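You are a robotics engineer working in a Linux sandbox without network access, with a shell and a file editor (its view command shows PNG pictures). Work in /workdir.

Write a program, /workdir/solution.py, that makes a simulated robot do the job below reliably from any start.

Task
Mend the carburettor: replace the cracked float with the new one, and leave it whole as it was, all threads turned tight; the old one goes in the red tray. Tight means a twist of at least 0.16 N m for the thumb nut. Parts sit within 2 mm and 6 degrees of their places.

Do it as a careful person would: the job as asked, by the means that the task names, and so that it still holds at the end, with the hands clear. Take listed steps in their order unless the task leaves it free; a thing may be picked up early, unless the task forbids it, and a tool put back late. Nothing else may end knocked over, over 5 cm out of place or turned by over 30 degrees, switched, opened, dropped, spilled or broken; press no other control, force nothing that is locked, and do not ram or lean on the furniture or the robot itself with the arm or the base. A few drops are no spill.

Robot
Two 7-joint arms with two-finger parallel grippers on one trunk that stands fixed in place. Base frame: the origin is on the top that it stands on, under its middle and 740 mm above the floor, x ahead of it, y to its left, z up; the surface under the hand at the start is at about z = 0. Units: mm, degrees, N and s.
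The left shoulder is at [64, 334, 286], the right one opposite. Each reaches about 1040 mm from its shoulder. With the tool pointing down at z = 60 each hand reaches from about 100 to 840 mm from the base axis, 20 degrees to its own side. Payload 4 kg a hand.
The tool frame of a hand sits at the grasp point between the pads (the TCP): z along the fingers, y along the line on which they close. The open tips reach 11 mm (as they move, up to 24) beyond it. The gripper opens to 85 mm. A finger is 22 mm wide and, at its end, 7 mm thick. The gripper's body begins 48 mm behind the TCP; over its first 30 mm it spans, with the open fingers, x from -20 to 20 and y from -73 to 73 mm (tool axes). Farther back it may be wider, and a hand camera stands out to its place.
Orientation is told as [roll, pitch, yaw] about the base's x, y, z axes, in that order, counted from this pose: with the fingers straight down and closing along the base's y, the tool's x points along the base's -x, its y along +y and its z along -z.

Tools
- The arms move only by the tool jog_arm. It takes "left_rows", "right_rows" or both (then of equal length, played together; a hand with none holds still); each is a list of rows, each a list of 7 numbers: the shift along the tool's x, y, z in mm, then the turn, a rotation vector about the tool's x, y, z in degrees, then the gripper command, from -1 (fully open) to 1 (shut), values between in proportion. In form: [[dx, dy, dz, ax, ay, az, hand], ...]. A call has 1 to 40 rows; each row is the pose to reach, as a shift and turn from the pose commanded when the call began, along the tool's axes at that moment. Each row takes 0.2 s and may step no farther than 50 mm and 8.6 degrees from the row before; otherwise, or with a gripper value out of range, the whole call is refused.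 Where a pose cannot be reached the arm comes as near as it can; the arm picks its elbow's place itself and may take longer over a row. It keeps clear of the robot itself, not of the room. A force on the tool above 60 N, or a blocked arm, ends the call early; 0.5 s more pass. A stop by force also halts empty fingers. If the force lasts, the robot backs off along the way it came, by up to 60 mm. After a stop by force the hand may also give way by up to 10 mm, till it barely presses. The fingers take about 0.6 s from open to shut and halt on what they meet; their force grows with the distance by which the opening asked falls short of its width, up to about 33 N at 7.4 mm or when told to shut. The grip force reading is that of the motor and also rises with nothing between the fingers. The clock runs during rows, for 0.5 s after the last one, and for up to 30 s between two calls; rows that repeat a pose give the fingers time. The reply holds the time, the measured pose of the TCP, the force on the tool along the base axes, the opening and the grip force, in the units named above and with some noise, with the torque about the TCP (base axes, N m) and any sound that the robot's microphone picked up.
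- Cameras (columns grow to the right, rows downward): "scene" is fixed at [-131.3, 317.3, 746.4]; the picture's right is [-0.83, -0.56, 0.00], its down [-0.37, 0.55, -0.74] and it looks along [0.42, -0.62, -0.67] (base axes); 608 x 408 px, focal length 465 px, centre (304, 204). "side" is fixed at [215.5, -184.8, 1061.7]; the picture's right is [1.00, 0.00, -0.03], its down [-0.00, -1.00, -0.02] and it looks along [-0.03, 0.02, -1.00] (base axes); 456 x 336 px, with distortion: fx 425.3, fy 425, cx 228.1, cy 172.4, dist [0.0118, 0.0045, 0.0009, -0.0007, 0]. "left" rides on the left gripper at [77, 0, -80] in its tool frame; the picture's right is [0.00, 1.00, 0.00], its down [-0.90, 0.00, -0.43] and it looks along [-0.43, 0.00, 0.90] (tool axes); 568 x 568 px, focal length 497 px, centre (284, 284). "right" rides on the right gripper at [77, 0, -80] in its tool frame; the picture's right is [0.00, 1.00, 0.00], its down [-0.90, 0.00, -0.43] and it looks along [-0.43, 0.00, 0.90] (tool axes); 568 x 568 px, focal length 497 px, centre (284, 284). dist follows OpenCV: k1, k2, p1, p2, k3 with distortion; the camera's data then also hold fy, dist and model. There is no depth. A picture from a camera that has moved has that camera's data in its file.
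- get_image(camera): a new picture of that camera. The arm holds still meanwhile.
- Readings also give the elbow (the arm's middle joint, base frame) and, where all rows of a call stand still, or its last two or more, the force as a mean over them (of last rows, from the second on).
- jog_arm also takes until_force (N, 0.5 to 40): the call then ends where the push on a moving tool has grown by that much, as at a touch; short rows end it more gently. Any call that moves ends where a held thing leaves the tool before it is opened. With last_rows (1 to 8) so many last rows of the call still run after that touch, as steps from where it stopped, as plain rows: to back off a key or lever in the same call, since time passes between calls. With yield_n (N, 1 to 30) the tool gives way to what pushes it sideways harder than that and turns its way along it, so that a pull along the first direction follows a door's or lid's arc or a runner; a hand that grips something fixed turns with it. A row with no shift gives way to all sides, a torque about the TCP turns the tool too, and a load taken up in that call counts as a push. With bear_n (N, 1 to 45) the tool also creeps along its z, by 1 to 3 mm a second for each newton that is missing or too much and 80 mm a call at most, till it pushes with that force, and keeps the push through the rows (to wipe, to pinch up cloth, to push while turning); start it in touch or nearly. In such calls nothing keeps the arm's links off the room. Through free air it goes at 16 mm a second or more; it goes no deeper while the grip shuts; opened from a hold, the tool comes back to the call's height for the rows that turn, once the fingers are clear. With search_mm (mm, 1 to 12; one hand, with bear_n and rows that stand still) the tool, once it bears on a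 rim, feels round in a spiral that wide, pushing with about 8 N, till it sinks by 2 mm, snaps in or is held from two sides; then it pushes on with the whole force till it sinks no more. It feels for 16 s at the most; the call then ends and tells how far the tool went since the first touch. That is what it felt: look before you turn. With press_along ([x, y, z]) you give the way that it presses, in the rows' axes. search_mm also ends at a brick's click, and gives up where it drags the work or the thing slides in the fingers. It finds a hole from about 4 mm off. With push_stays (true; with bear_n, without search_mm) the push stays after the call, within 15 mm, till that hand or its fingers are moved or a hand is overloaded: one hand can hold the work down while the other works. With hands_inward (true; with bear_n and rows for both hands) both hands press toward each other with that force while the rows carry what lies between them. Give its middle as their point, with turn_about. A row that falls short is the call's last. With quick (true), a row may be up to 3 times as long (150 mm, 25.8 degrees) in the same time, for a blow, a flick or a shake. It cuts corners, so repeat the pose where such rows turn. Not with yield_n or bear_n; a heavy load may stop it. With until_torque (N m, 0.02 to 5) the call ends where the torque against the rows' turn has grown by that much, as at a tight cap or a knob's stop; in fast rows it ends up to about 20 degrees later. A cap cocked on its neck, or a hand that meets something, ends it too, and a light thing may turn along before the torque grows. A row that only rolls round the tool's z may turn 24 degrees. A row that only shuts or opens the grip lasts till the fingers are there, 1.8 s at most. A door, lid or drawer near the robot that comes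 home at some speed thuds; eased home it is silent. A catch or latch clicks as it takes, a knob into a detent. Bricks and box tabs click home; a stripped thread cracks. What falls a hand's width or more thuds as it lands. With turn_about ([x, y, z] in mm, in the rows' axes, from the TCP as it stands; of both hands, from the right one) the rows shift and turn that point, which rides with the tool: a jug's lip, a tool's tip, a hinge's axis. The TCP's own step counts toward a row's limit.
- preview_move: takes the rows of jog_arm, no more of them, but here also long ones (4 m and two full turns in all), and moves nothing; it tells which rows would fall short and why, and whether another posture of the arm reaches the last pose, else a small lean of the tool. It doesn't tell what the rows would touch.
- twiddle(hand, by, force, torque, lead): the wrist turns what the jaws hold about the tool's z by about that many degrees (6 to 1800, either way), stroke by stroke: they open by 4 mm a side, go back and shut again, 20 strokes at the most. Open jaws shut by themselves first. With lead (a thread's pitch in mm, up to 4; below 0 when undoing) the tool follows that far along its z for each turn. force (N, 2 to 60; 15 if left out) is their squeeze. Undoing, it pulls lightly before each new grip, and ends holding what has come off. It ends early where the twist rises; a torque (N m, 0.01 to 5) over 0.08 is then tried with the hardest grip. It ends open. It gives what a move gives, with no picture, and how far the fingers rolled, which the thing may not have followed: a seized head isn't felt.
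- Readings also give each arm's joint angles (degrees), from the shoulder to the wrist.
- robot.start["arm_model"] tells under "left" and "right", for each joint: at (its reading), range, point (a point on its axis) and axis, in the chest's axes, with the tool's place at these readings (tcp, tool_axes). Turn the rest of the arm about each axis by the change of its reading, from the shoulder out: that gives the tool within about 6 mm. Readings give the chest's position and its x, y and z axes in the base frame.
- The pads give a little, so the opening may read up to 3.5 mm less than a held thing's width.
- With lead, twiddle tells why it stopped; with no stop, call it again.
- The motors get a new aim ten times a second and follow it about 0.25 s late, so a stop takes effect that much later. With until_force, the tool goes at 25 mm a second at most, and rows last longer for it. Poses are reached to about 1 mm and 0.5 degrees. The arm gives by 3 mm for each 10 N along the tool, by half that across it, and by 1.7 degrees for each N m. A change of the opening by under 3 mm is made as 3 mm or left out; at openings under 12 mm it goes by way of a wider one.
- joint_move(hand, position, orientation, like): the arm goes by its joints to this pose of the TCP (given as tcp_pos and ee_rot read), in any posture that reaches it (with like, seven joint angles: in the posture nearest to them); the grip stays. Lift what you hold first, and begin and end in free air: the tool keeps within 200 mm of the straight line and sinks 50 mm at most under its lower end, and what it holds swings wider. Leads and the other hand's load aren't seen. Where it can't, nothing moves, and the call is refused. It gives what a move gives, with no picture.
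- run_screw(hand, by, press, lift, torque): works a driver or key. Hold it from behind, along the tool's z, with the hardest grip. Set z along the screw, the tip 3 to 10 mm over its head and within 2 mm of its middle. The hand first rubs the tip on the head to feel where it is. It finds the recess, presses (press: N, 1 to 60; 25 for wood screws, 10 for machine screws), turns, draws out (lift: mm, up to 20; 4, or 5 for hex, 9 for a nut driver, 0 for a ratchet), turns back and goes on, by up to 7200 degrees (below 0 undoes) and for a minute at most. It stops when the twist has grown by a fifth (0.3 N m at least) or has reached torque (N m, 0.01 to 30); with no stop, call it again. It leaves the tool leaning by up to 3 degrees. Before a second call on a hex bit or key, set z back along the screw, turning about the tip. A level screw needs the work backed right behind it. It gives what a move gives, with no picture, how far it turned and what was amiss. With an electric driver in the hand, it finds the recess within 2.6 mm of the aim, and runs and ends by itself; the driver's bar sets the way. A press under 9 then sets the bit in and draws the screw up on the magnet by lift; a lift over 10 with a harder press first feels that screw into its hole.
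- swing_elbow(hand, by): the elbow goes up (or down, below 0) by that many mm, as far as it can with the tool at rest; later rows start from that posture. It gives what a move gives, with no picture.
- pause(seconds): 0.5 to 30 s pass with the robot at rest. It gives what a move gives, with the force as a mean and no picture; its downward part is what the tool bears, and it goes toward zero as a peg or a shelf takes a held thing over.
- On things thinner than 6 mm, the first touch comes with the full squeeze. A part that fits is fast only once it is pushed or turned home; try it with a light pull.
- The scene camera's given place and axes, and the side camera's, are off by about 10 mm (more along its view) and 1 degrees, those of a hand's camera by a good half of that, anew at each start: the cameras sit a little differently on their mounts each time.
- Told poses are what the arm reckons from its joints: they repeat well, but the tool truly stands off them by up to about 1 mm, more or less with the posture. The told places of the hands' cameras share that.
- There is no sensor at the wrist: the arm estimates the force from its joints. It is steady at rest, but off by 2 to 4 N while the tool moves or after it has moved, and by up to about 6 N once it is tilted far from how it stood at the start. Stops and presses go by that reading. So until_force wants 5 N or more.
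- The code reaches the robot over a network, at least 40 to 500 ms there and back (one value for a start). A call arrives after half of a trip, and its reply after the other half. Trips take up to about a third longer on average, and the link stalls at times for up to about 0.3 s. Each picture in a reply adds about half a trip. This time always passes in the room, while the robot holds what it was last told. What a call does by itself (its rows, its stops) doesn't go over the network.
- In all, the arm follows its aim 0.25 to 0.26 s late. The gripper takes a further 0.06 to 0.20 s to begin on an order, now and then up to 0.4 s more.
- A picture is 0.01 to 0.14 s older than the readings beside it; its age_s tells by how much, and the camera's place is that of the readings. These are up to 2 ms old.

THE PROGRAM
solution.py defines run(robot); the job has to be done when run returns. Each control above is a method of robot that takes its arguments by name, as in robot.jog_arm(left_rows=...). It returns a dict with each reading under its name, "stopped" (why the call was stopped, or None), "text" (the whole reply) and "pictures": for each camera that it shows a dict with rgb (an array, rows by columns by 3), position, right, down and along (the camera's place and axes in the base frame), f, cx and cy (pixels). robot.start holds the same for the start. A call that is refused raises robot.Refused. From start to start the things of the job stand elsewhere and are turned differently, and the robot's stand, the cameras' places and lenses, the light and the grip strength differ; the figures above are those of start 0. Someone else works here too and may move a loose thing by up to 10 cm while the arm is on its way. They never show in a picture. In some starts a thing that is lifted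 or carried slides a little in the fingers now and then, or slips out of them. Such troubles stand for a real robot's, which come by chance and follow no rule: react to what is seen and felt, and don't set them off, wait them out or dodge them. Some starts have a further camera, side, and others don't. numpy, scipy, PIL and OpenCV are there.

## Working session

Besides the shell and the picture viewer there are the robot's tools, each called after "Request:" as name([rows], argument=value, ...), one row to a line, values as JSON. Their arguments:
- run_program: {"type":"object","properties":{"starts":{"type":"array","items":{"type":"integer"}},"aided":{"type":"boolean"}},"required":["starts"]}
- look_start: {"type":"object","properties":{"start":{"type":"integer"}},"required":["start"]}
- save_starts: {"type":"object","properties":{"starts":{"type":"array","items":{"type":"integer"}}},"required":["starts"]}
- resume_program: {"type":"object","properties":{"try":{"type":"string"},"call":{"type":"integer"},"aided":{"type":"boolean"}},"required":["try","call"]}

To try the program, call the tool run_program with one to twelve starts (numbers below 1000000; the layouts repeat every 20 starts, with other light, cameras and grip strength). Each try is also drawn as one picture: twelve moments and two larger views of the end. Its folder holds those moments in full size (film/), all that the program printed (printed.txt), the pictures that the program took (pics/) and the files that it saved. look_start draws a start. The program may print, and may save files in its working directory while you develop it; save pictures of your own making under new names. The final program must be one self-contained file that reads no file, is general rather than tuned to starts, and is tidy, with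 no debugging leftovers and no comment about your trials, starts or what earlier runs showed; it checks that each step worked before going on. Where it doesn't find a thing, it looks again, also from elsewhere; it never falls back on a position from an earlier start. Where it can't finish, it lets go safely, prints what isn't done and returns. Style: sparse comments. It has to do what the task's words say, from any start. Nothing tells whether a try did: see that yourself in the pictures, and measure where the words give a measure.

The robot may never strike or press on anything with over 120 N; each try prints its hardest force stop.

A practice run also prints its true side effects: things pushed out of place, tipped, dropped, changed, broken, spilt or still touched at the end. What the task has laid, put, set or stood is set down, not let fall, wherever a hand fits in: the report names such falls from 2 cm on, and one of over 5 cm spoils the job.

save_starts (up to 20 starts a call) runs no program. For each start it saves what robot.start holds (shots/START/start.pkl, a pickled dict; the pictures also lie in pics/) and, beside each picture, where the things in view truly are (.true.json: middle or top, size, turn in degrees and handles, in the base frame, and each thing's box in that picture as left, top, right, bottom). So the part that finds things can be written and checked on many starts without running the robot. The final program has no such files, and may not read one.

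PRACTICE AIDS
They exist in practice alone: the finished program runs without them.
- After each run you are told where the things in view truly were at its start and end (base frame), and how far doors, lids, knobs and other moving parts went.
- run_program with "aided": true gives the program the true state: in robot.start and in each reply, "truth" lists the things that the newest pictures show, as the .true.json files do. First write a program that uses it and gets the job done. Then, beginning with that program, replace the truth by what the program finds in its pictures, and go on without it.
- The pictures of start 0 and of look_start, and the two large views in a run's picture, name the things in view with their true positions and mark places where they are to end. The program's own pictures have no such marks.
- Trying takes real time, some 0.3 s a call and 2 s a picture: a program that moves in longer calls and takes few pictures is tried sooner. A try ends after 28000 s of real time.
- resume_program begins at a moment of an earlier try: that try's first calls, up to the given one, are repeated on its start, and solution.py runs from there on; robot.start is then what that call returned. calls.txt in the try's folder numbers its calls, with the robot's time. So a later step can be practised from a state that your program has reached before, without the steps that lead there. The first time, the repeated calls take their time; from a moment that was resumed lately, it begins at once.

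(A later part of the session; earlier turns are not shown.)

View /workdir/runs/044_start225/film.png

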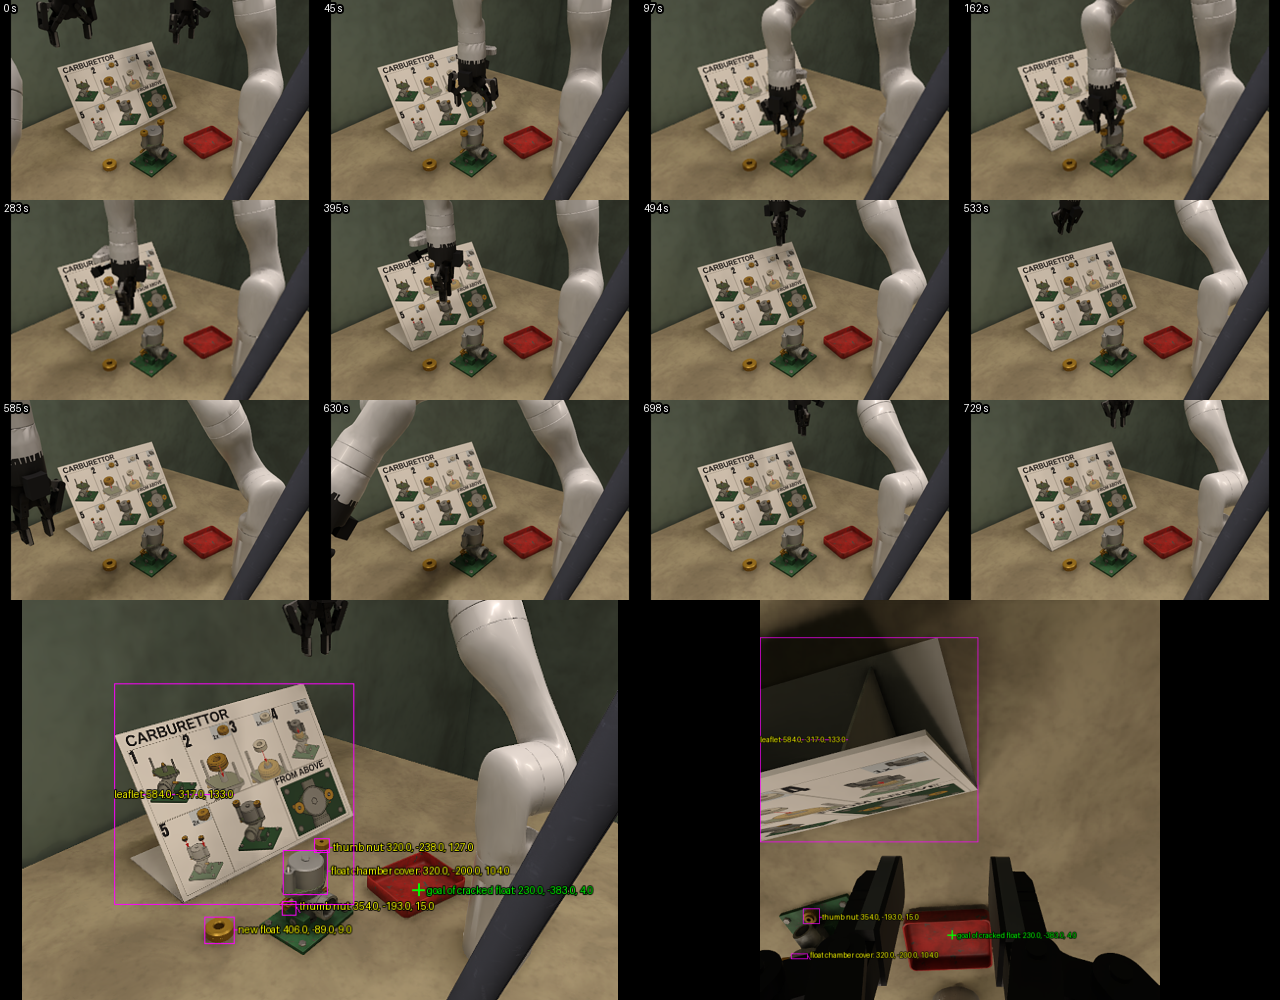

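```bash
cd /workdir && sed -n 520,1060p solution.py
```

```text
    return np.array([(x, side * y, z, r) for side in (-1, 1) for x in (-5, 5) for y, z, r in finger], float)


def hand_balls(opening):
    """The hand and the wrist as balls in the tool frame: x, y, z, radius."""
    body = (0, 0, -75, 28), (0, 0, -115, 45), (90, 0, -88, 26), (55, 0, -100, 18), (-50, 0, -108, 26)
    wrist = (50, 0, -155, 50), (0, 0, -160, 52), (0, 0, -220, 52), (0, 0, -300, 72), (0, 0, -340, 52)
    return np.vstack([finger_balls(opening), body, wrist])


class Room:
    """What stands on the table, as upright posts (x, y, radius, height), the leaning leaflet and the table's edge."""

    def __init__(self, shoulders, parts):
        self.bases = np.array([np.zeros(3), *(at(shoulder, 0) for shoulder in shoulders)])
        self.fixtures = [(0, 0, 65, 250), (0, 0, 45, 1200), *((x, y, 55, 330) for x, y, _ in shoulders)]
        self.stand = np.vstack([shoulder + hoop([60], 0) for shoulder in shoulders])
        self.parts, self.tray, self.leaflet, self.idle_arm = parts, None, None, None
        self.grid = np.array([500.0, 0, 0]) + lattice(760, 15)
        self.bare, self.edges = np.zeros((0, 3)), None

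    def map(self, views):
        """Add the stretches of bare table that the views show."""
        around = self.grid[:, None] + hoop([15, 35, 55], 0)
        bare = np.any([view.colours(around) == COLOURS.index("table") for view in views], 0).mean(1) > 0.95
        self.bare, self.grid = np.vstack([self.bare, self.grid[bare & (self.grid[:, 0] > 0)]]), self.grid[~bare]
        self.edges = ConvexHull(np.vstack([self.bare, self.stand])[:, :2]).equations

    def inside(self, points):
        """How far the points are from leaving the known table; there may be a wall beyond it."""
        return 55 - np.max(points[..., :2] @ self.edges[:, :2].T + self.edges[:, 2], -1)

    def gap(self, points, without=None):
        posts = self.fixtures + [post for part in self.parts if part is not without for post in part.posts]
        if self.tray:
            walls = self.tray.place + border(TRAY[0] / 2, TRAY[1] / 2, 0) @ spin(UP * self.tray.yaw).T
            posts += [(x, y, 9, TRAY[2]) for x, y, _ in walls]
        x, y, radius, height = np.transpose(posts)
        gaps = np.maximum(np.hypot(points[:, :1] - x, points[:, 1:2] - y) - radius, points[:, 2:] - height).min(1)
        if not self.leaflet:
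            return gaps
        foot, facing, _ = self.leaflet
        width, depth, height = LEAFLET
        across, behind, z = (points - foot) @ toward(facing + 90), (foot - points) @ toward(facing), points[:, 2]
        face = (z * depth - behind * height) / np.hypot(depth, height)
        outside = abs(across) - width / 2 - 15, -behind, behind - LEAFLET_STAND, z - height, face
        return np.minimum(gaps, np.max(outside, axis=0))

    def clearances(self, body, without=None):
        """How far each ball keeps from the things on the table and from the idle arm."""
        idle = np.min(cdist(body[:, :3], self.idle_arm[:, :3]) - self.idle_arm[:, 3], 1) - 12
        return np.minimum(self.gap(body[:, :3], without), idle) - body[:, 3]

    def leeways(self, body, without=None):
        """The clearances, also from the table's edge."""
        return np.minimum(self.clearances(body, without), self.inside(body) - body[:, 3])

    def clutter(self):
        """The shapes of the leaflet and the robot, whose colours could be taken for a lost part's."""
        sheet = on_leaflet(np.linspace(-1, 1, 8), np.linspace(0.03, 1, 6))
        sheet = np.vstack([sheet, sheet[::6] * [0, 1, 0] - [LEAFLET_STAND, 0, 0]])
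        bases = [balls(np.linspace(base + 30 * UP, base + 450 * UP, 9), 62) for base in self.bases]
        return [balls(self.leaflet.place + sheet @ spin(UP * self.leaflet.yaw).T, 6), *bases, *self.idle_arm]

    def twins(self, kind):
        """The shapes of the known parts that have this kind's colour."""
        return [balls(part.top + part.kind.shell @ part.axes.T, 2.5) for part in self.parts
                if part.top is not None and part.kind.colour == kind.colour and (part.kind is NUT or not part.on_seat)]

    def open_places(self, places):
        return places[(self.gap(places) > -25) & (self.inside(places) > 0) & (places[:, 0] > 30)]

    def station(self, place, shoulder):
        """The nearest place to this one that the arm can well look down on."""
        roomy = TABLE[(TABLE[:, 0] > 170) & (cdist(TABLE, self.bases).min(1) > 230)]
        roomy = roomy[np.linalg.norm(roomy - shoulder, axis=1) < 850]
        return roomy[np.argmin(np.linalg.norm(roomy - at(place, 0), axis=1))]


# ---------------------------------------------------------------- the arm

HOVER = 45.0


class Arm:
    UPPER, FORE, WRIST, NEAREST, FARTHEST = 421.0, 314.0, 310.0, 275.0, 716.0

    def __init__(self, robot, side):
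        self.robot, self.side, self.state = robot, side, robot.start
        self.sense = 1 if side == "right" else -1
        joints = robot.start["arm_model"][side]["point"]
        self.shoulder = at(joints[0], joints[1][2]) + robot.start["chest position"]
        camera = robot.start["pictures"][side]
        self.camera, self.gaze = (camera["position"] - self.p) @ self.axes, camera["along"] @ self.axes
        self.opening, self.load = 85.0, None
        self.sync()

    def read(self, name):
        return np.array(self.state[f"{self.side}_{name}"], float)

    @property
    def p(self):
        return self.read("tcp_pos")

    @property
    def axes(self):
        return Rotation.from_euler("xyz", self.read("ee_rot"), degrees=True).as_matrix() @ FLIP

    @property
    def width(self):
        return float(self.read("width"))

    def sync(self):
        """Take the measured pose for the commanded one."""
        self.aim = p, axes = self.p, self.axes
        lean = toward(bearing(axes[:, 2])) * np.degrees(np.arccos(min(-axes[2, 2], 1.0)))
        heading = bearing(spin(np.cross(UP, lean)) @ axes[:, 0])
        roughly = self.outward(p) + self.sense * self.read("joint angles")[6]
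        self.pose = Pose(p, roughly + wrap(heading - roughly), lean)

    def links(self):
        """Balls along the arm."""
        wrist, palm = (self.p - self.axes[:, 2] * behind for behind in (self.WRIST, 60))
        joints = [at(self.shoulder, 30), self.shoulder, self.read("elbow"), wrist, palm]
        return balls(np.vstack([np.linspace(a, b, 14) for a, b in zip(joints, joints[1:])]), 50)

    def body(self, pose, hand):
        """The hand's balls and some for the forearm, in the base frame."""
        axes = pose.axes
        wrist = pose.p - axes[:, 2] * self.WRIST
        forearm = np.linspace(wrist, at((wrist + self.shoulder) / 2, self.shoulder[2] + 230), 5)
        return np.vstack([balls(pose.p + hand[:, :3] @ axes.T, hand[:, 3]), balls(forearm, 58)])

    def outward(self, p):
        return bearing(p - self.shoulder)

    def twist(self, pose):
        return pose.heading - self.outward(pose.p)

    def reaches(self, pose):
        """Whether the wrist is neither too near the shoulder nor too far from it, nor bent too sharply."""
        along = pose.axes[:, 2]
        wrist = pose.p - along * self.WRIST - self.shoulder
        reach = np.linalg.norm(wrist)
        if reach > self.FARTHEST or np.hypot(*wrist[:2]) < max(self.NEAREST - max(0.0, wrist[2] - 50) / 3, 120):
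            return False
        bend = np.arccos((reach ** 2 + self.FORE ** 2 - self.UPPER ** 2) / (2 * reach * self.FORE))
        slope = np.arcsin(wrist[2] / reach) - bend
        return at(toward(bearing(wrist)) * np.cos(slope), np.sin(slope)) @ along > -0.42

    def reaches_down(self, pose):
        return self.reaches(pose) and self.reaches(pose.shifted(UP * HOVER))

    def leaning(self, p, twist):
        """The pose at p that leans no farther than the arm's reach demands."""
        out = self.outward(p)
        poses = (Pose(p, out + twist, toward(out) * lean) for lean in sorted(range(-50, 51, 2), key=abs))
        return next(filter(self.reaches, poses), Pose(p, out + twist))

    def arc(self, a, b):
        """Poses from a to b on a curve about the shoulder."""
        first, last = (np.array([apart(q.p, self.shoulder), self.outward(q.p), q.p[2], self.twist(q)]) for q in (a, b))
        if apart(a.p, b.p) < 20 and abs(a.heading - b.heading) < 20:
            return [a, b]
        count = 2 + int(max(apart(a.p, b.p) / 30, abs(b.heading - a.heading) / 13))
        between = [self.leaning(at(self.shoulder + toward(out) * radius, z), twist)
                   for radius, out, z, twist in np.linspace(first, last, count)]
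        return [a, *between, b]

    def ways(self, a, b):
        """Arcs from a to b with the wrist turning on the way, at the end, at the start, or well back from both."""
        yield self.arc(a, b)
        for place, wrist in ((b, a), (a, b)):
            corner = self.leaning(place.p, self.twist(wrist))
            yield self.arc(a, corner) + self.arc(corner, b)[1:]
        yield [a, *self.arc(a.shifted(-3 * a.lean), b.shifted(-3 * b.lean)), b]

    def call(self, name, **arguments):
        self.state = getattr(self.robot, name)(**arguments)
        if self.load and self.width < 2 * self.load.radius - 9:
            self.load = None
            self.sync()
            raise Slipped("the part has left the fingers")

    def play(self, rows, **options):
        """Run rows of shifts and turns; False if the arm was stopped or fell short."""
        rows = [[float(v) for v in (*row, 1 - self.opening / 42.5)] for row in rows]
        self.call("jog_arm", **{self.side + "_rows": rows}, **options)
        if self.state["stopped"] or "out of reach" in self.state["text"]:
            self.sync()
            return False
        p, axes = self.aim
        self.aim = (p + axes @ rows[-1][:3], axes @ spin(rows[-1][3:6]))
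        return True

    def move(self, *poses, step=35, **options):
        """Go through the poses on straight lines; False if the arm was stopped or fell short."""
        path = in_steps((self.pose, *poses), step)
        while path:
            p, axes = self.aim
            rows = [[*axes.T @ (q.p - p), *turn_of(axes.T @ q.axes)] for q in path[:40]]
            rows = list(itertools.takewhile(lambda row: np.linalg.norm(row[3:]) < 160, rows))
            if not self.play(rows, **options):
                return False
            self.pose, path = path[len(rows) - 1], path[len(rows):]
        return True

    def straighten(self, shift=0.0):
        """Lift the hand and take the plain posture with the elbow up, in which all joints have room."""
        self.move(self.pose.level(max(self.p[2], 370)))
        pose = self.leaning(at(self.p + shift, max(self.p[2], 370)), np.clip(self.twist(self.pose), -100, 100))
        angles = Rotation.from_matrix(pose.axes @ FLIP).as_euler("xyz", degrees=True)
        like = [self.sense * self.outward(pose.p), 20, 0, 85, 0, 80, float(self.sense * self.twist(pose))]
        with suppress(self.robot.Refused):
            self.call("joint_move", hand=self.side, position=pose.p.tolist(), orientation=angles.tolist(), like=like)
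            self.sync()

    def feel(self, z, force):
        """Go straight up or down to z; False if a touch holds the tool back."""
        goal, (line, axes) = self.pose.level(z), self.aim
        for _ in range(5):
            before = self.p[2]
            if self.move(goal, step=4, until_force=force):
                if abs(self.p[2] - z) < 3.2:
                    return True
                self.move(goal.level(self.p[2]))
                break
            self.aim, self.pose = (at(line, self.p[2]), axes), goal.level(self.p[2])
            if abs(self.p[2] - before) < 0.7:
                break
        return False

    def roll(self, angle, sink=0.0):
        """Turn about the fingers, slowly enough for the wrist to do it without the elbow."""
        count = int(np.ceil(abs(angle) / 10.5))
        if not self.play(np.linspace(0, [0, 0, sink, 0, 0, angle], count + 1)[1:]):
            raise Trouble("the wrist was stopped in a turn")
        self.pose = Pose(self.pose.p - UP * sink, self.pose.heading - angle)

    def rest(self):
        self.play([[0] * 6])

    def settle(self):
        """Take up the servo's standing error."""
        for _ in range(4):
            if apart(self.p, self.pose.p) <= 0.45 and abs(self.p[2] - self.pose.p[2]) <= 0.7:
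                return
            self.aim = (self.p, self.aim[1])
            self.move(self.pose, self.pose)

    def open_to(self, opening):
        self.opening, self.load = opening, None
        self.rest()

    def shut(self, kind):
        """Close on a part; False, with the fingers open again, if the width is not the part's."""
        self.open_to(0.0)
        if not 2 * kind.radius - 3 < self.width < kind.radius + kind.extent + 1.2:
            self.open_to(kind.opening)
            return False
        self.load = kind
        return True


# ---------------------------------------------------------------- the job

STROKE, TIGHT = 210.0, 0.19
SEATED = NUT.seat + 1.5  # the most that the camera may read for a nut that is down
PADS, TIPS = 18 * UP, 24 * UP
NUDGES = np.vstack([np.zeros((2, 3)), hoop([1.1], 0, 4), hoop([2.2], 0, 7)])


def find_leaflet(views, carb):
    """The leaflet stands near the carburettor and faces it."""
    places, found = carb + lattice(440, 15), []
    for yaw in np.arange(0, 360, 9):
        before, aside, _ = ((carb - places) @ spin(UP * yaw)).T
        found += match(views, LEAFLET_PATTERN, places[(before > 40) & (before < 330) & (abs(aside) < 330)], (yaw,))
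    likeliest = sorted(found, key=lambda m: m.score)[-4:]
    return max((sharpen(views, LEAFLET_PATTERN, m, 30, 9) for m in likeliest), key=lambda m: m.score)


def thickest(places):
    """The place that has the most others within one view."""
    return places[np.argmax(np.sum(cdist(places, places) < 200, 1))]


def studs(place, yaw):
    return [at(place, NUT.seat) + sign * STUD * toward(yaw) for sign in (1, -1)]


def adjust(sightings, mount, carb):
    """The camera mount and the carburettor's place that explain sightings of the nuts best, and how many fit."""
    def misfit(x):
        nuts, errors = studs(x[6:8], x[8]), []
        for view, k, pixel in sightings:
            view.remount(x[:6])
            errors.append((view.project(nuts[k]) - pixel) * np.linalg.norm(nuts[k] - view.eye) / view.f)
        return np.concatenate([np.ravel(errors) / 0.2, x[:6] / [5, 5, 12, 0.6, 0.6, 0.6]])

    best = least_squares(misfit, [*mount, *carb.place[:2], carb.yaw], loss="soft_l1")
    agreeing = np.sum(np.linalg.norm(best.fun[:-6].reshape(-1, 2), axis=1) < 5)
    return best.x[:6], Match(at(best.x[6:], 0), best.x[8], agreeing)


class Hold(NamedTuple):
    """A part's top and axes in the tool frame, and the hand's pitch at the grip."""
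    offset: np.ndarray
    turn: np.ndarray
    pitch: float

    @property
    def level(self):
        """The pitch at which the part would be upright."""
        return float(np.degrees(np.arctan2(self.turn[0, 2], -self.turn[2, 2])))


class Part:
    def __init__(self, name, kind):
        self.name, self.kind = name, kind
        self.top, self.axes = None, np.eye(3)  # as last seen; no top while it is held or lost
        self.seat, self.seat_yaw = None, 0.0  # its top when fitted with the hand's heading there, and its own
        self.hold = None  # from its first grip on

    def stand(self, top, yaw=0.0):
        self.top, self.axes = top, spin(UP * yaw)

    @property
    def upright(self):
        return self.axes[2, 2] > 0.99

    @property
    def foot(self):
        return at(self.kind.middle(self.top, self.axes), self.top[2] - self.kind.below(self.axes))

    @property
    def line(self):
        """The heading that a grip must have, give or take half a turn; None if any will do."""
        if self.kind is COVER and abs(self.axes[2, 2]) > 0.82:
            return bearing(self.axes[:, 0])
        return bearing(self.axes[:, 2]) if abs(self.axes[2, 2]) < 0.99 else None

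    @property
    def on_seat(self):
        if self.top is None:
            return False
        return self.upright and apart(self.top, self.seat.p) < 4 and self.top[2] > self.kind.seat - 4

    @property
    def posts(self):
        if self.top is None:
            return []
        kind, height = self.kind, self.top[2] + np.max(self.kind.shell @ self.axes[2]) + 4
        if kind is COVER and self.upright:
            return [(*(self.top + self.axes[:, 0] * x)[:2], radius, height) for radius, _, _, x in kind.barrels]
        return [(*self.foot[:2], kind.extent, height)]

    def held_at(self, pose):
        return Hold((self.top - pose.p) @ pose.axes * [1, 0, 1], pose.axes.T @ self.axes, pose.pitch)

    def righting(self, hold):
        """The pitch at which to set it down: turned toward upright if that gets it over, else as it was taken."""
        kind, tilt = self.kind, hold.level - hold.pitch
        pitch = float(np.clip(hold.pitch + np.clip(tilt, -kind.flip - 20, kind.flip + 20), *kind.pitches))
        return pitch if abs(pitch - hold.pitch) >= min(abs(tilt) - 15, kind.flip) else hold.pitch


class Job:
    def __init__(self, robot):
        self.robot = robot
        self.arms = [Arm(robot, side) for side in ("left", "right")]
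        self.arm, self.held, self.carb, self.refused = None, None, None, []
        self.mount, self.table, self.scene_shift = np.zeros(6), None, np.zeros(3)
        self.nuts = [Part("first nut", NUT), Part("second nut", NUT)]
        self.cover, self.ring = Part("cover", COVER), Part("baffle ring", RING)
        self.old, self.new = Part("cracked float", OLD_FLOAT), Part("new float", NEW_FLOAT)
        self.room = Room([arm.shoulder for arm in self.arms], [*self.nuts, self.cover, self.ring, self.old, self.new])

    def steps(self):
        yield "find the carburettor", self.survey
        for part in (*self.nuts, self.cover, self.ring):
            yield f"take off the {part.name}", partial(self.bring, part, self.lay_aside)
        yield "put the cracked float in the tray", partial(self.bring, self.old, self.lay_in_tray)
        for part in (self.new, self.ring, self.cover, *self.nuts):
            yield f"fit the {part.name}", partial(self.bring, part, self.fit)
        for nut in self.nuts:
            yield f"tighten the {nut.name}", partial(self.tighten, nut)

    # ------------------------------------------------------------ getting about

    def route(self, goal):
        """The lowest way across to the goal that keeps the hand and its load clear; None if there is none."""
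        arm, hand = self.arm, hand_balls(max(self.arm.width, self.arm.opening))
        if self.held:
            load = self.held.hold.offset + self.held.kind.shell[::3] @ self.held.hold.turn.T
            hand = np.vstack([hand, balls(load, 4)])

        def clearance(pose):
            return self.room.clearances(arm.body(pose, hand)).min()

        lowest = max(arm.pose.p[2], goal.p[2])
        for level in (lowest, *np.arange(lowest + 10, 400, 10)):
            ends = arm.pose.level(level), goal.level(level)
            needed = min(12, *(clearance(pose.level(max(level, 290))) - 3 for pose in ends))
            for across in arm.ways(*ends):
                if all(clearance(pose) >= needed for pose in across) and all(
                        clearance(pose) >= needed for pose in in_steps(across, 16)):
                    return [pose if arm.reaches(pose) else arm.leaning(pose.p, arm.twist(pose)) for pose in across]
        return None

    def travel(self, goal):
        """Go to the goal; False, with a note to avoid it, if the arm does not get there."""
        arm = self.arm
        for _ in range(2):
            across = self.route(goal)
            if across and arm.move(across[0], *across, across[-1], goal):
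                if np.linalg.norm(arm.p - goal.p) > 3:
                    arm.settle()
                return True
            if across and arm.state["stopped"]:
                raise Trouble("the arm met something on its way")
            if "other arm" in arm.state["text"]:
                self.park(50)
            arm.straighten(np.clip(self.carb - arm.p, -110, 110))
        self.refused.append(goal)
        return False

    def roomiest(self, spot, target, hand, worth=None, part=None, line=None, needed=3):
        """The best pose that puts a point of the tool frame on the target; None where the hand has no room."""
        arm, out, (low, high) = self.arm, self.arm.outward(target), (part.kind if part else NUT).pitches
        twists = range(-150, 151, 15) if line is None else wrap(line - out + np.array([0, 180]))
        best, best_rate = None, -np.inf
        for twist, pitch in itertools.product(twists, sorted({low, high, *range(-40, high, 5)}, key=abs)):
            pose = aimed(spot, target, out + twist, pitch)
            awkward = 0.02 * abs(twist) + 0.3 * abs(pitch) + 0.3 * max(-pitch, 0) + 18 * bool(pitch)
            rate = (worth(pose) if worth else 0) - awkward
            if rate + 25 > best_rate and abs(twist) < 165 and arm.reaches_down(pose):
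                gaps = self.room.leeways(arm.body(pose, hand), part)
                rate += min(gaps.min(), 25) + 10 * np.minimum(gaps - 4, 0).sum()
                rate -= 1000 * sum(map(pose.resembles, self.refused))
                if gaps.min() > needed and rate > best_rate:
                    best, best_rate = pose, rate
        return best

    # ------------------------------------------------------------ looking

    def look(self):
        self.arm.rest()
        return View(self.robot.get_image(camera=self.arm.side)["pictures"][self.arm.side], self.mount, self.table)

    def look_at(self, point, distance, worth=None):
        """A view of the point from this distance or, for want of room, a greater one; None if there is none."""
        arm = self.arm
        for more in (0, 0, 60, 120):
            pose = self.roomiest(arm.camera + arm.gaze * (distance + more), point, hand_balls(arm.width), worth)
            if pose and self.travel(pose):
                return self.look()
        return None

    def overlook(self, place):
        """A wide view from over everything on the table, which also extends the map; None if there is none."""
        station = self.room.station(place, self.arm.shoulder)
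        view = self.look_at(station, 430, lambda pose: 0 if pose.p[2] > LEAFLET[2] + 30 else -np.inf)
        if view:
            view.blank(self.arm.body(self.arm.pose, finger_balls(self.arm.width)))
            self.room.map([view])
        return view

    def scene(self, picture=None):
        view = View(picture or self.robot.get_image(camera="scene")["pictures"]["scene"])
        view.eye = view.eye + self.scene_shift
        for arm in self.arms:
            view.blank(arm.links())
        return view

    def park(self, swing):
        """Hold the idle hand up near its shoulder, swung outward by this angle."""
        idle, = (arm for arm in self.arms if arm is not self.arm)
        rest = at(idle.shoulder + toward(np.sign(idle.shoulder[1]) * swing) * 270, 430)
        heading = idle.outward(rest) + np.clip(idle.twist(idle.pose), -140, 140)
        idle.move(idle.pose.level(max(idle.p[2], 350)), Pose(rest, heading))
        self.room.idle_arm = np.vstack([idle.links(), idle.body(idle.pose, hand_balls(85))])

    def engage(self, cost):
        """Pick the working arm and park the other; False if that changes nothing."""
        arm = min(self.arms, key=cost)
        if arm is self.arm:
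            return False
        self.arm = arm
        self.park(5)
        arm.straighten()
        return True

    def circle(self, place, z):
        """Views from over a place with the wrist turned three ways."""
        twists = np.array([1, 0, -1]) * np.copysign(100, self.arm.twist(self.arm.pose))
        views = [self.look() for twist in twists if self.travel(self.arm.leaning(at(place, z), twist))]
        if not views:
            raise Trouble("the hand does not get over the carburettor")
        return views

    def lookouts(self):
        """Views in which to seek the carburettor: the first scene, then with each hand over the table in turn."""
        yield View(self.robot.start["pictures"]["scene"])
        for arm in self.arms:
            self.carb = np.array([420, 0.4 * arm.shoulder[1], 0])
            self.engage(lambda other: other is not arm)
            yield from [*self.circle(self.carb, 350), self.scene()]

    def find_carburettor(self):
        """Its rough place, and the views from above that bear it out."""
        places = TABLE[(TABLE[:, 0] > 0) & (cdist(TABLE, self.room.bases[1:]).min(1) < 700)]
        for view in self.lookouts():
            for guess in match([view], CARB_PATTERN, places, HALF_TURN, 3):
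                guess = sharpen([view], CARB_PATTERN, guess, 9, 15)
                if guess.score < 1.5:
                    continue
                self.carb = guess.place
                self.engage(lambda arm: apart(arm.shoulder, self.carb))
                views = self.circle(self.carb, 310)
                carb = seek(views, CARB_PATTERN, self.carb + lattice(110, 7))
                if carb.score > 1.6:
                    return carb, views
        raise Trouble("the carburettor is not to be seen")

    def survey(self):
        picture = self.robot.start["pictures"]["scene"]
        first = self.scene(picture)
        carb, views = self.find_carburettor()
        in_scene = seek([View(picture)], CARB_PATTERN, carb.place + lattice(110, 7))
        if in_scene.score > 1.5:
            self.scene_shift = carb.place - in_scene.place
            first.eye = first.eye + self.scene_shift
        self.room.leaflet = foot, facing, _ = find_leaflet([*views, first, self.scene()], carb.place)
        if self.engage(lambda arm: apart(arm.shoulder, carb.place) - 0.3 * (arm.shoulder - foot) @ toward(facing)):
            views = self.circle(carb.place, 310)
        self.table = np.median([view.table for view in views], 0)
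        carb = self.calibrate(carb, views)
        self.room.map([*views, first, self.scene()])
        self.trace_leaflet(views)
        self.chart(carb, [*views, first, self.scene()])
```

```bash
cd /workdir && sed -n 1060,1546p solution.py
```

```text
        self.chart(carb, [*views, first, self.scene()])

    def trace_leaflet(self, views):
        """Fit its edges from over both its ends; where they are not borne out, seek it afresh in wider views."""
        for _ in range(3):
            foot, facing, _ = self.room.leaflet
            ends = (self.overlook(foot + toward(facing + side) * LEAFLET[0] / 2) for side in (90, -90))
            views = views + [view for view in ends if view]
            for reach, swing in ((70, 12), (15, 3)):
                self.room.leaflet = sharpen(views, LEAFLET_EDGES, self.room.leaflet, reach, swing)
            if self.room.leaflet.score > 0.45:
                return
            views = self.circle(self.carb, 400)
            self.room.leaflet = find_leaflet(views, self.carb)

    def calibrate(self, guess, high_views):
        """Work out both the camera's mount and the carburettor's place from views of its nuts."""
        for z in (205, 235, 195):
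            views, carb, mount = high_views + self.circle(guess.place, z), guess, np.zeros(6)
            for reach in (14, 2):
                sightings = []
                for view in views:
                    view.remount(mount)
                    expected = carb if reach < 10 else sharpen([view], CARB_PATTERN, guess, 18, 6)
                    for k, nut in enumerate(studs(expected.place, expected.yaw)):
                        fit = view.locate(NUT, nut, np.eye(3), lattice(reach, 0.6), FREE)
                        if fit.support > 0.5:
                            sightings.append((view, k, view.project(fit.top)))
                mount, carb = adjust(sightings, mount, carb)
            if carb.score >= 8:
                self.mount = mount
                return carb
        raise Trouble("the carburettor's nuts are not to be made out")

    def chart(self, carb, views):
        """Note the seats of the parts, the free table, the tray and the new float."""
        arm, room, self.carb = self.arm, self.room, carb.place
        heading = arm.outward(self.carb) + wrap(carb.yaw - arm.outward(self.carb), 180)
        for nut, top in zip(self.nuts, studs(self.carb, carb.yaw)):
            nut.top, nut.seat = top, Pose(top, arm.outward(top) + STROKE / 2)
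            room.fixtures.append((*top[:2], 5, 131))
        for part in (self.cover, self.ring, self.old):
            part.stand(at(self.carb, part.kind.seat), heading)
            part.seat, part.seat_yaw = Pose(part.top, heading), heading
        self.new.seat = self.old.seat
        room.fixtures += [(*self.carb[:2], radius, height) for radius, height in ((72, 8), (55, 86), (8, 114))]
        places = room.open_places(TABLE)
        tray = seek(views, TRAY_PATTERN, places)
        flat = part_patterns(NEW_FLOAT)[0][0]
        spare = sharpen(views, flat, match(views, flat, places)[0], 6, 0)
        room.tray = tray if tray.score > 0.3 else None
        self.new.top = at(spare.place, NEW_FLOAT.height) if spare.score > 0.5 else None

    def measure(self, part, reach):
        """Fit an upright part near the place where it was last seen; False if it is not there."""
        fit = self.look().locate(part.kind, part.top, part.axes, lattice(reach, 0.5), FLAT)
        if fit.support > 0.42:
            part.top, part.axes = fit.top, fit.axes
        return fit.support > 0.42

    def gauge(self, nut):
        """Measure the height of a nut on its stud; False if it is not there."""
        fit = self.look().locate(NUT, at(nut.seat.p, nut.top[2]), np.eye(3), lattice(4, 0.25, UP), RISE)
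        if fit.support > 0.4:
            nut.top = fit.top
        return fit.support > 0.4

    def hunt(self, patterns, near, known=(), perches=()):
        """Places that have the thing's colours: near its last place, where the scene shows them, then all over."""
        unseen = TABLE[np.linalg.norm(TABLE - at(self.arm.shoulder, 0), axis=1) < 950]
        place, tried = at(near, 0), []
        for widely in (False, True) * 15:
            view, distance = self.overlook(place), np.linalg.norm(unseen - place, axis=1)
            hidden, found, fresh = distance > 70, [], []
            if view:
                hidden &= (distance > 260) | (view.colours(unseen) != COLOURS.index("table"))
                view.blank(known)
                for pattern, yaws in patterns:
                    found += match([view], pattern, self.room.open_places(place + lattice(270, 3.5)), yaws, 4)
                    found += [match([view], pattern, at(self.carb, z) + lattice(48, 2), yaws)[0] for z in perches]
            for spot, _, score in sorted(found, key=lambda m: -m.score):
                if score > 0.62 and sum(np.linalg.norm(spot - other) < 14 for other in tried + fresh) < 2:
                    tried.append(spot)
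                    fresh.append(spot)
                    yield spot
            unseen = unseen[hidden]
            left, scene = self.room.open_places(unseen), self.scene()
            if not len(left):
                return
            scene.blank(known, 8)
            hint = max((match([scene], pattern, left, yaws)[0] for pattern, yaws in patterns), key=lambda m: m.score)
            if hint.score > 0.8:
                place = hint.place
            else:
                place = thickest(left[::9]) if widely else min(left, key=partial(apart, near))

    def identify(self, kind, place):
        """The part at this place, if it is plain in one view or alike in views from two sides; else None."""
        likely, headings = [], []
        for _ in range(3):
            view = self.look_at(place + UP * kind.height / 2, max(220, 9 * kind.extent),
                                lambda q: -40 * sum(abs(wrap(q.heading - other)) < 70 for other in headings))
            if view is None or any(abs(wrap(self.arm.pose.heading - other)) < 25 for other in headings):
                break
            headings.append(self.arm.pose.heading)
            view.blank(self.room.twins(kind))
            fit = view.recognise(kind, place)
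            alike = [other for other in likely if kind.alike(fit, other)]
            if fit.support > 0.8 or fit.support > 0.52 and alike:
                return max([fit, *alike], key=lambda f: f.support)
            if fit.support > 0.52:
                likely.append(fit)
            elif fit.support < 0.35 and not likely:
                break
        return None

    def find(self, part):
        """Search for a part, however it lies, on the table, in the tray or on the carburettor."""
        last, part.top = [] if part.top is None else [part.foot], None
        perches = [GASKET] + [other.top[2] for other in (self.old, self.new, self.cover) if other.on_seat]
        known = self.room.clutter() + self.room.twins(part.kind)
        elsewhere = self.hunt(part_patterns(part.kind), last[0] if last else self.arm.p, known, perches)
        for place in itertools.chain(last, elsewhere):
            fit = self.identify(part.kind, place)
            if fit:
                part.top, part.axes = fit.top, fit.axes
                return
        raise Trouble(f"the {part.name} is not to be found")

    def see_tray(self, view, near):
        found = seek([view], TRAY_PATTERN, near + lattice(40, 6))
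        if found.score > 0.8:
            self.room.tray = found
        return found.score > 0.8

    def find_tray(self):
        for place in self.hunt([(TRAY_PATTERN, HALF_TURN)], self.room.tray.place if self.room.tray else self.carb):
            view = self.look_at(place, 330)
            if view and self.see_tray(view, place):
                return
        raise Trouble("the tray is not to be found")

    def in_hand(self, part):
        """The held part as the camera sees it; None if it has tipped or slid too far in the fingers."""
        view, arm, kind = self.look(), self.arm, part.kind
        top, axes = arm.p + arm.axes @ part.hold.offset, arm.axes @ part.hold.turn
        along_pads = lattice(10, 0.5, arm.axes[:, 0], arm.axes[:, 2])
        free = view.locate(kind, top, axes, along_pads, [*FREE, about(arm.axes[:, 1])])
        slide = free.top[2] - top[2]
        flat = view.locate(kind, top + UP * slide * (abs(slide) > 1.2), axes, lattice(5, 0.5), FLAT)
        tipped = np.linalg.norm(turn_of(free.axes @ flat.axes.T)) > 4 and free.support > flat.support
        return None if flat.support < 0.42 or tipped or abs(slide) > 6 else flat

    # ------------------------------------------------------------ taking

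    def bring(self, part, put):
        self.refused = []
        for _ in range(14):
            try:
                if self.take(part) and put(part):
                    return
            except Slipped:
                self.held, part.top = None, None
                self.arm.open_to(part.kind.opening)
                self.find(part)
                if part is self.cover and put == self.fit:
                    self.restore_ring()
        raise Trouble(f"the {part.name} could not be brought to its place")

    def restore_ring(self):
        """Fit the ring again if the falling cover has knocked it off."""
        if self.cover.foot[2] > 40:
            self.bring(self.cover, self.lay_aside)
        self.find(self.ring)
        if not self.ring.on_seat:
            self.bring(self.ring, self.fit)

    def grip_pose(self, part):
        """How to take a part, so that it can be turned back if it has fallen over; None if there is no room."""
        def worth(pose):
            return 2 * abs(part.righting(part.held_at(pose)) - pose.pitch)

        if part.on_seat:
            return Pose(part.top + UP * part.kind.grip, part.seat.heading)
        hand = np.vstack([hand_balls(part.kind.opening), finger_balls(2 * part.kind.radius)])
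        return self.roomiest(PADS, self.pads_place(part), hand, worth, part, part.line, -10)

    def pads_place(self, part):
        return part.foot + UP * (part.kind.height + part.kind.grip) - PADS

    def realigned(self, grip, part):
        turn = 0.0 if part.line is None else wrap(part.line - grip.heading, 180)
        return aimed(PADS, self.pads_place(part), grip.heading + turn, grip.pitch)

    def headroom(self, pose, part):
        """The lift over a pose at a part from which on the hand has to feel its way down."""
        hand = hand_balls(self.arm.opening)
        for lift in UP * np.arange(HOVER, 150, 15)[:, None]:
            if part.on_seat or self.room.clearances(self.arm.body(pose.shifted(lift), hand), part).min() > 0:
                return lift
        return UP * HOVER

    def dislodge(self, part, from_above):
        """Get a part out of a tight corner with the shut fingertips: press on it and draw, or push it from beside."""
        arm, room, kind, foot = self.arm, self.room, part.kind, part.foot

        def room_along(stroke):
            return room.leeways(balls(np.linspace(foot, foot + stroke, 9), 0), part)

        ways, here, behind = hoop([1], 0, 24), room_along(0).min(), kind.extent + 14
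        free = [way for way in ways if not from_above and room_along(-way * behind).min() > min(10, here - 3)
                and room_along(way * 35).min() > min(kind.radius, here) - 3]
        way = max(free or ways, key=lambda way: room_along(way * 35).sum())
        if free:
            start, depth, stroke = foot - way * behind, -7, way * (40 + kind.extent - kind.radius)
        else:
            depth = 2 * (kind.middle(part.top, part.axes) - foot)[2]
            start, stroke = foot + UP * depth, way * 35
        arm.open_to(0.0)
        pose = self.roomiest(TIPS, start, hand_balls(0), part=part, needed=min(-5, room.gap(start[None], part)[0] - 20))
        if pose:
            hover = self.headroom(pose, part) + UP * kind.radius
            if self.travel(pose.shifted(hover)):
                arm.feel(pose.p[2] - depth, 6)
                if arm.p[2] < pose.p[2] + 12:
                    arm.move(arm.pose.shifted(stroke), step=4, until_force=15)
                arm.move(arm.pose.level(pose.p[2] + hover[2]))
                part.top = None
            self.refused.append(pose)
        arm.open_to(kind.opening)
        self.find(part)

    def descend(self, grip, part):
        """Bring the open fingers down round a part, looking again on the way; False if they do not get there."""
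        arm, hover = self.arm, self.headroom(grip, part)
        if not self.travel(grip.shifted(hover)) or part.upright and not self.measure(part, 5 if part.on_seat else 14):
            return False
        grip = self.realigned(grip, part)
        arm.move(grip.shifted(hover))
        there = arm.feel(grip.p[2], 10)
        if there and part.upright and abs(grip.pitch) < 1:
            if self.measure(part, 4):
                arm.move(self.realigned(grip, part))
            else:
                there = part.on_seat
        if there:
            arm.settle()
        else:
            arm.move(grip.shifted(hover))
        return there

    def reach(self, part):
        arm, misses, from_above = self.arm, 0, itertools.cycle((True, False))
        if arm.opening != part.kind.opening:
            if apart(arm.p, self.carb) < 70:
                arm.move(arm.pose.level(max(arm.pose.p[2], 170)))
            arm.open_to(part.kind.opening)
        if part.top is None or not part.upright:
            self.find(part)
        for _ in range(10):
            grip, before = self.grip_pose(part), part.foot
            if grip is None or misses >= 2 and not part.on_seat:
                self.dislodge(part, next(from_above))
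                misses = 0
            elif self.descend(grip, part):
                return
            else:
                self.find(part)
                if apart(before, part.foot) < 8:
                    self.refused.append(grip)
                    misses += 1
        raise Trouble(f"the fingers do not get round the {part.name}")

    def take(self, part):
        arm, kind = self.arm, part.kind
        self.reach(part)
        if part.hold is None and part.on_seat:
            part.seat, part.seat_yaw = Pose(part.top, arm.pose.heading), bearing(part.axes[:, 0])
            if part is self.ring:
                self.new.seat = part.seat.level(NEW_FLOAT.seat)
        if kind is NUT and part.on_seat:
            self.unscrew(part)
        else:
            part.hold = part.held_at(arm.pose._replace(p=arm.p))
            if not arm.shut(kind):
                return False
        if part.on_seat and not arm.feel(kind.seat + kind.grip + kind.lead + 6, 18):
            arm.feel(part.top[2] + kind.grip, 8)
            arm.open_to(kind.opening)
            return False
        self.held, part.top = part, None
        return True

    def unscrew(self, nut):
        """Undo the nut stroke by stroke, till a light pull lifts it."""
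        arm = self.arm
        nut.hold = Hold(UP * NUT.grip, FLIP, 0.0)
        for _ in range(26):
            arm.roll(STROKE, arm.pose.p[2] - nut.top[2] - NUT.grip)
            if not arm.shut(NUT):
                break
            arm.roll(-STROKE, -STROKE / 360)
            if nut.top[2] > NUT.seat + 4 and arm.feel(arm.pose.p[2] + 7, 7):
                return
            arm.open_to(NUT.opening)
            if not self.gauge(nut):
                nut.top = nut.top + UP * STROKE / 360
        raise Trouble(f"the {nut.name} does not come off")

    # ------------------------------------------------------------ putting down

    def resting(self, part, pose, floor):
        """The pose lowered till the held part, or else the fingertips, would touch the floor."""
        drop = part.kind.below(pose.axes @ part.hold.turn) - pose.axes[2] @ part.hold.offset
        return pose.level(floor + max(drop, TIPS[2]))

    def set_down(self, part, pose, floor):
        """Lower the held part till it stands, and let go; False if it meets something higher up."""
        arm, kind, rest = self.arm, part.kind, self.resting(part, pose, floor)
        arm.feel(rest.p[2] - 6, 6)
        down = arm.p[2] < rest.p[2] + 13
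        if down:
            arm.open_to(kind.opening)
            self.held, part.top, part.axes = None, arm.p + arm.axes @ part.hold.offset, arm.axes @ part.hold.turn
            if abs(pose.pitch - part.hold.level) < 30:
                part.stand(at(part.top, floor + kind.height), bearing(part.axes[:, 0]))
        arm.move(rest.shifted(UP * HOVER))
        return down

    def free_spots(self, part, pitches):
        """Places and headings, nearest to the carburettor first, at which the hand has room for all these pitches."""
        arm, room, kind, hand = self.arm, self.room, part.kind, hand_balls(part.kind.opening)
        places = room.bare[room.gap(room.bare) > kind.extent + 35]
        places = places[np.argsort(np.linalg.norm(places - self.carb, axis=1))]
        for place, twist in itertools.product(places, (0, 45, -45, 90, -90, 135, -135) if any(pitches) else (0,)):
            heading, target = arm.outward(place) + twist, at(place, kind.height + kind.grip) - PADS
            poses = (aimed(PADS, target, heading, pitch) for pitch in (0.0, *pitches))
            if arm.reaches(Pose(at(place, 190), heading)) and all(
                    arm.reaches_down(pose) and room.leeways(arm.body(pose, hand)).min() > 18 for pose in poses):
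                yield aimed(PADS, target, heading, pitches[0])

    def lay_aside(self, part):
        """Set the held part on a free stretch of table, turning it back if it had fallen over."""
        hold, pitch, refused = part.hold, part.righting(part.hold), []
        plans = [[pitch], [hold.pitch]]
        if abs(pitch - hold.level) >= 30 and abs(pitch - hold.pitch) < 120:
            plans = [[pitch, regrip] for regrip in sorted(part.kind.pitches, reverse=bool(pitch > hold.level))] + plans
        for spot in itertools.chain(*(self.free_spots(part, pitches) for pitches in plans)):
            if all(apart(spot.p, other.p) > 70 for other in refused):
                pose = self.resting(part, spot, 0.0)
                if self.travel(pose.shifted(UP * HOVER)) and self.set_down(part, pose, 0.0):
                    if part.upright and (abs(spot.pitch - hold.pitch) > 5 or not self.measure(part, 14)):
                        self.find(part)
                    return True
                refused.append(spot)
        raise Trouble(f"there is no free place for the {part.name}")

    def lay_in_tray(self, part):
        kind = part.kind
        if not self.room.tray:
            self.find_tray()
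        for _ in range(5):
            place = self.room.tray.place
            pose = self.roomiest(PADS, at(place, TRAY_FLOOR + kind.height + kind.grip) - PADS, hand_balls(kind.opening))
            if pose is None:
                raise Trouble("there is no room at the tray")
            if abs(part.hold.level) > 2:
                self.lay_aside(part)
                return False
            if not self.travel(pose.shifted(UP * (HOVER + 10))):
                continue
            if not self.see_tray(self.look(), place):
                self.find_tray()
            elif apart(place, self.room.tray.place) < 7 and self.set_down(part, pose, TRAY_FLOOR):
                return self.in_tray(part)
        raise Trouble("the float could not be lowered into the tray")

    def in_tray(self, part):
        self.travel(self.arm.pose.level(130))
        if not self.see_tray(self.look(), self.room.tray.place):
            self.find_tray()
        if not (part.upright and self.measure(part, 16)):
            self.find(part)
        inside = abs((part.top - self.room.tray.place) @ spin(UP * self.room.tray.yaw))[:2]
        return part.upright and bool(np.all(inside < np.array(TRAY[:2]) / 2 - 12))

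    # ------------------------------------------------------------ fitting

    def fit(self, part):
        """Lower the held part onto its post or stud; False if it has to be taken again."""
        arm, kind = self.arm, part.kind
        above = kind.seat + kind.grip + kind.lead + 20
        if abs(part.hold.level) < 2 and abs(part.hold.pitch) < 2 and self.travel(part.seat.level(above)):
            for nudge in NUDGES:
                seen = self.in_hand(part)
                if seen is None:
                    break
                turn = wrap(part.seat_yaw - bearing(seen.axes[:, 0]), 180) if kind is COVER else 0.0
                home = Pose(part.seat.p - spin(UP * turn) @ (seen.top - arm.p) + nudge, arm.pose.heading + turn)
                clear = home.p[2] + kind.lead + 3
                arm.move(home.level(max(arm.pose.p[2], clear)))
                if not arm.feel(clear, 8):
                    break
                arm.settle()
                arm.feel(home.p[2] - 2, 10)
                if kind is NUT and arm.p[2] < home.p[2] + kind.lead - 1.3 and self.start_thread():
                    return self.run_down(part, arm.p[2] - home.p[2])
                if kind is not NUT and arm.p[2] < home.p[2] + 3:
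                    return self.leave_seated(part)
                arm.feel(clear, 18)
                arm.move(Pose(at(home.p, clear), part.seat.heading))
            arm.feel(above, 18)
        self.lay_aside(part)
        self.find(part)
        return False

    def leave_seated(self, part):
        self.arm.open_to(part.kind.opening)
        self.held = None
        part.stand(part.seat.p, part.seat_yaw)
        self.arm.move(self.arm.pose.shifted(UP * 25))
        return self.measure(part, 4) and apart(part.top, part.seat.p) < 2

    def start_thread(self):
        """Turn the nut onto its stud, and try it with a light pull."""
        arm = self.arm
        arm.move(arm.pose.shifted(-0.7 * UP))
        arm.roll(STROKE, STROKE / 360)
        return not arm.feel(arm.pose.p[2] + 6, 7)

    def run_down(self, nut, height):
        """Screw the nut on from this height over its seat, till it is down."""
        arm, seated = self.arm, 0
        self.held = None
        nut.stand(nut.seat.p + UP * height)
        for _ in range(24):
            arm.open_to(NUT.opening)
            arm.roll(-STROKE)
            if not self.gauge(nut):
                nut.top = at(nut.top, max(nut.top[2] - STROKE / 360, NUT.seat))
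            seated += nut.top[2] < SEATED
            if seated == 4:
                return True
            arm.move(nut.seat.level(nut.top[2] + NUT.grip))
            if not arm.shut(NUT):
                break
            arm.roll(STROKE, min(STROKE / 360, nut.top[2] - NUT.seat))
        raise Trouble(f"the {nut.name} does not go down its stud")

    def tighten(self, nut):
        arm = self.arm
        for _ in range(4):
            self.reach(nut)
            arm.call("twiddle", hand=arm.side, by=120, force=20, lead=1.0, torque=TIGHT)
            tight = "rose to the torque" in arm.state["text"]
            arm.sync()
            arm.move(nut.seat.level(NUT.seat + NUT.grip))
            if tight and self.gauge(nut) and nut.top[2] < SEATED:
                return
        raise Trouble(f"the {nut.name} does not come tight")

    def withdraw(self):
        """Set down what is still held, and lift the open hand clear."""
        arm = self.arm
        if self.held:
            with suppress(Trouble, Slipped, self.robot.Refused):
                self.lay_aside(self.held)
        if arm.load:
            with suppress(Slipped):
                arm.feel(arm.load.height + arm.load.grip - 3, 6)
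            arm.open_to(min(arm.width + 14, 85))
        arm.move(arm.pose.shifted(UP * HOVER), arm.leaning(at(arm.p, max(arm.p[2] + HOVER, 300)), arm.twist(arm.pose)))


def run(robot):
    job = Job(robot)
    steps = list(job.steps())
    try:
        while steps:
            _, step = steps[0]
            step()
            steps.pop(0)
        print("The float is replaced and both nuts are tight.")
    except Exception as trouble:
        print(f"Stopped: {trouble}. Not done: " + "; ".join(name for name, _ in steps))
    if job.arm:
        job.withdraw()
```

```bash
cd /workdir && sed -n 140,330p runs/044_start225/calls.txt | grep -v jog_arm | tr '\n' ';' | cut -c1-2500; ls runs/044_start225/pics | tr '\n' ' ' | cut -c1-3000; cat dev/sheet.py; python dev/sheet.py 044_start225:110:160
```

```text
142 303.1 s get_image;145 314.5 s get_image;149 332.8 s get_image;153 349.4 s get_image;156 358.7 s get_image;157 360.1 s get_image;160 367.3 s get_image;161 368.0 s get_image;164 374.1 s get_image;167 381.6 s get_image;170 389.3 s get_image;173 393.4 s get_image;174 394.8 s get_image;177 400.4 s get_image;178 401.1 s get_image;181 407.9 s get_image;184 416.4 s get_image;185 418.6 s get_image;189 432.4 s get_image;190 433.0 s get_image;194 444.5 s get_image;197 448.9 s get_image;200 457.0 s get_image;203 465.5 s get_image;204 466.9 s get_image;207 474.9 s get_image;208 475.5 s get_image;211 483.1 s get_image;212 483.8 s get_image;216 493.2 s get_image;217 493.8 s get_image;220 501.8 s get_image;223 510.0 s get_image;224 512.0 s get_image;227 519.7 s get_image;228 520.3 s get_image;231 527.1 s get_image;232 527.8 s get_image;235 532.8 s get_image;236 533.4 s get_image;239 539.1 s get_image;242 548.4 s get_image;245 556.3 s get_image;246 557.6 s get_image;249 562.8 s get_image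;250 563.4 s get_image;253 567.9 s get_image;256 575.5 s get_image;257 577.5 s get_image;260 584.8 s get_image;261 585.4 s get_image;264 593.6 s get_image;268 605.4 s get_image;269 607.5 s get_image;272 615.6 s get_image;273 616.2 s get_image;276 621.5 s get_image;277 622.2 s get_image;280 629.9 s get_image;281 630.5 s get_image;285 641.6 s get_image;289 653.1 s get_image;290 655.2 s get_image;294 666.4 s get_image;295 667.0 s get_image;298 671.5 s get_image;302 682.5 s get_image;303 684.5 s get_image;307 697.8 s get_image;308 698.4 s get_image;312 711.0 s get_image;313 711.6 s get_image;316 721.1 s get_image;317 721.7 s get_image;320 726.5 s get_image;321 727.1 s get_image;
000_left.json 000_left.png 000_right.json 000_right.png 000_scene.json 000_scene.png 000_side.json 000_side.png 008_right.json 008_right.png 012_right.json 012_right.png 016_right.json 016_right.png 017_scene.json 017_scene.png 020_right.json 020_right.png 024_right.json 024_right.png 028_right.json 028_right.png 029_scene.json 029_scene.png 033_right.json 033_right.png 037_right.json 037_right.png 038_scene.json 038_scene.png 044_right.json 044_right.png 049_right.json 049_right.png 059_right.json 059_right.png 067_right.json 067_right.png 075_right.json 075_right.png 083_right.json 083_right.png 090_right.json 090_right.png 097_right.json 097_right.png 104_right.json 104_right.png 111_right.json 111_right.png 119_right.json 119_right.png 127_right.json 127_right.png 139_right.json 139_right.png 142_right.json 142_right.png 146_right.json 146_right.png 151_right.json 151_right.png 154_right.json 154_right.png 158_right.json 158_right.png 161_right.json 161_right.png 164_right.json 164_right.png 165_scene.json 165_scene.png 168_right.json 168_right.png 171_right.json 171_right.png 175_right.json 175_right.png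 180_right.json 180_right.png 185_right.json 185_right.png 188_right.json 188_right.png 189_scene.json 189_scene.png 192_right.json 192_right.png 193_scene.json 193_scene.png 196_right.json 196_right.png 199_right.json 199_right.png 203_right.json 203_right.png 206_right.json 206_right.png 207_scene.json 207_scene.png 210_right.json 210_right.png 211_scene.json 211_scene.png 214_right.json 214_right.png 217_right.json 217_right.png 218_scene.json 218_scene.png 222_right.json 222_right.png 223_scene.json 223_scene.png 227_right.json 227_right.png 230_right.json 230_right.png 234_right.json 234_right.png 237_right.json 237_right.png 238_scene.json 238_scene.png 241_right.json 241_right.png 242_scene.json 242_scene.png 245_right.json 245_right.png 246_scene.json 246_scene.png 250_right.json 250_right.png 251_scene.json 251_scene.png 254_right.json 254_right.png 257_right.json 257_right.png 258_scene.json 258_scene.png 261_right.json 261_right.png 262_scene.json 262_scene.png 265_right.json 265_right.png 266_scene.json 266_scene.png 269_right.json 269_right.png 270_scene.json 270_scene.png 273_right.json 273_right.png 276_right.json 276_right.png 279_right.json 279_right.png 280_scene.json 280_scene.png 283_right.json 283_right.png 284_scene.json 284_scene.png 287_right.json 287_right.png 290_right.json 290_right.png 291_scene.json 291_scene.png 294_right.json 294_right.png 295_scene.json 295_scene.png 298_right.json 298_right.png 302_right.json 302_right.png 303_scene.json 303_scene.png 306_right.json 306_right.png 307_scene.json 307_scene.png 310_right.json 310_right.png 311_scene.json 311_scene.png 314_right.json 314_right.png 315_scene.json 315_scene.png 319_right.json 319_right.png 323_right.json 323_right.png 324_scene.json 324_scene.png 328_right.json 328_right.png 329_scene.json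 329_scene.png 332_right.json 332_right.png 336_right.json 33
import sys,glob,json,os,cv2,numpy as np
T=[]
for a in sys.argv[1:]:
    r,lo,hi=a.split(':')
    fs=sorted((f for f in glob.glob(f'runs/{r}/pics/*.png') if not os.path.basename(f).startswith('000')),key=lambda f:int(os.path.basename(f).split('_')[0]))
    ns=[int(l.split()[0]) for l in open(f'runs/{r}/calls.txt') if 'get_image' in l]
    for n,f in zip(ns,fs):
        if int(lo)<=n<=int(hi):
            im=cv2.resize(cv2.imread(f),(190,190)); cv2.putText(im,f'{r[-3:]}:{n}',(3,14),0,.5,(0,255,255),1); T.append(im)
while len(T)%10: T.append(0*T[0])
cv2.imwrite('/tmp/x.png',np.vstack([np.hstack(T[i:i+10]) for i in range(0,len(T),10)]))
```

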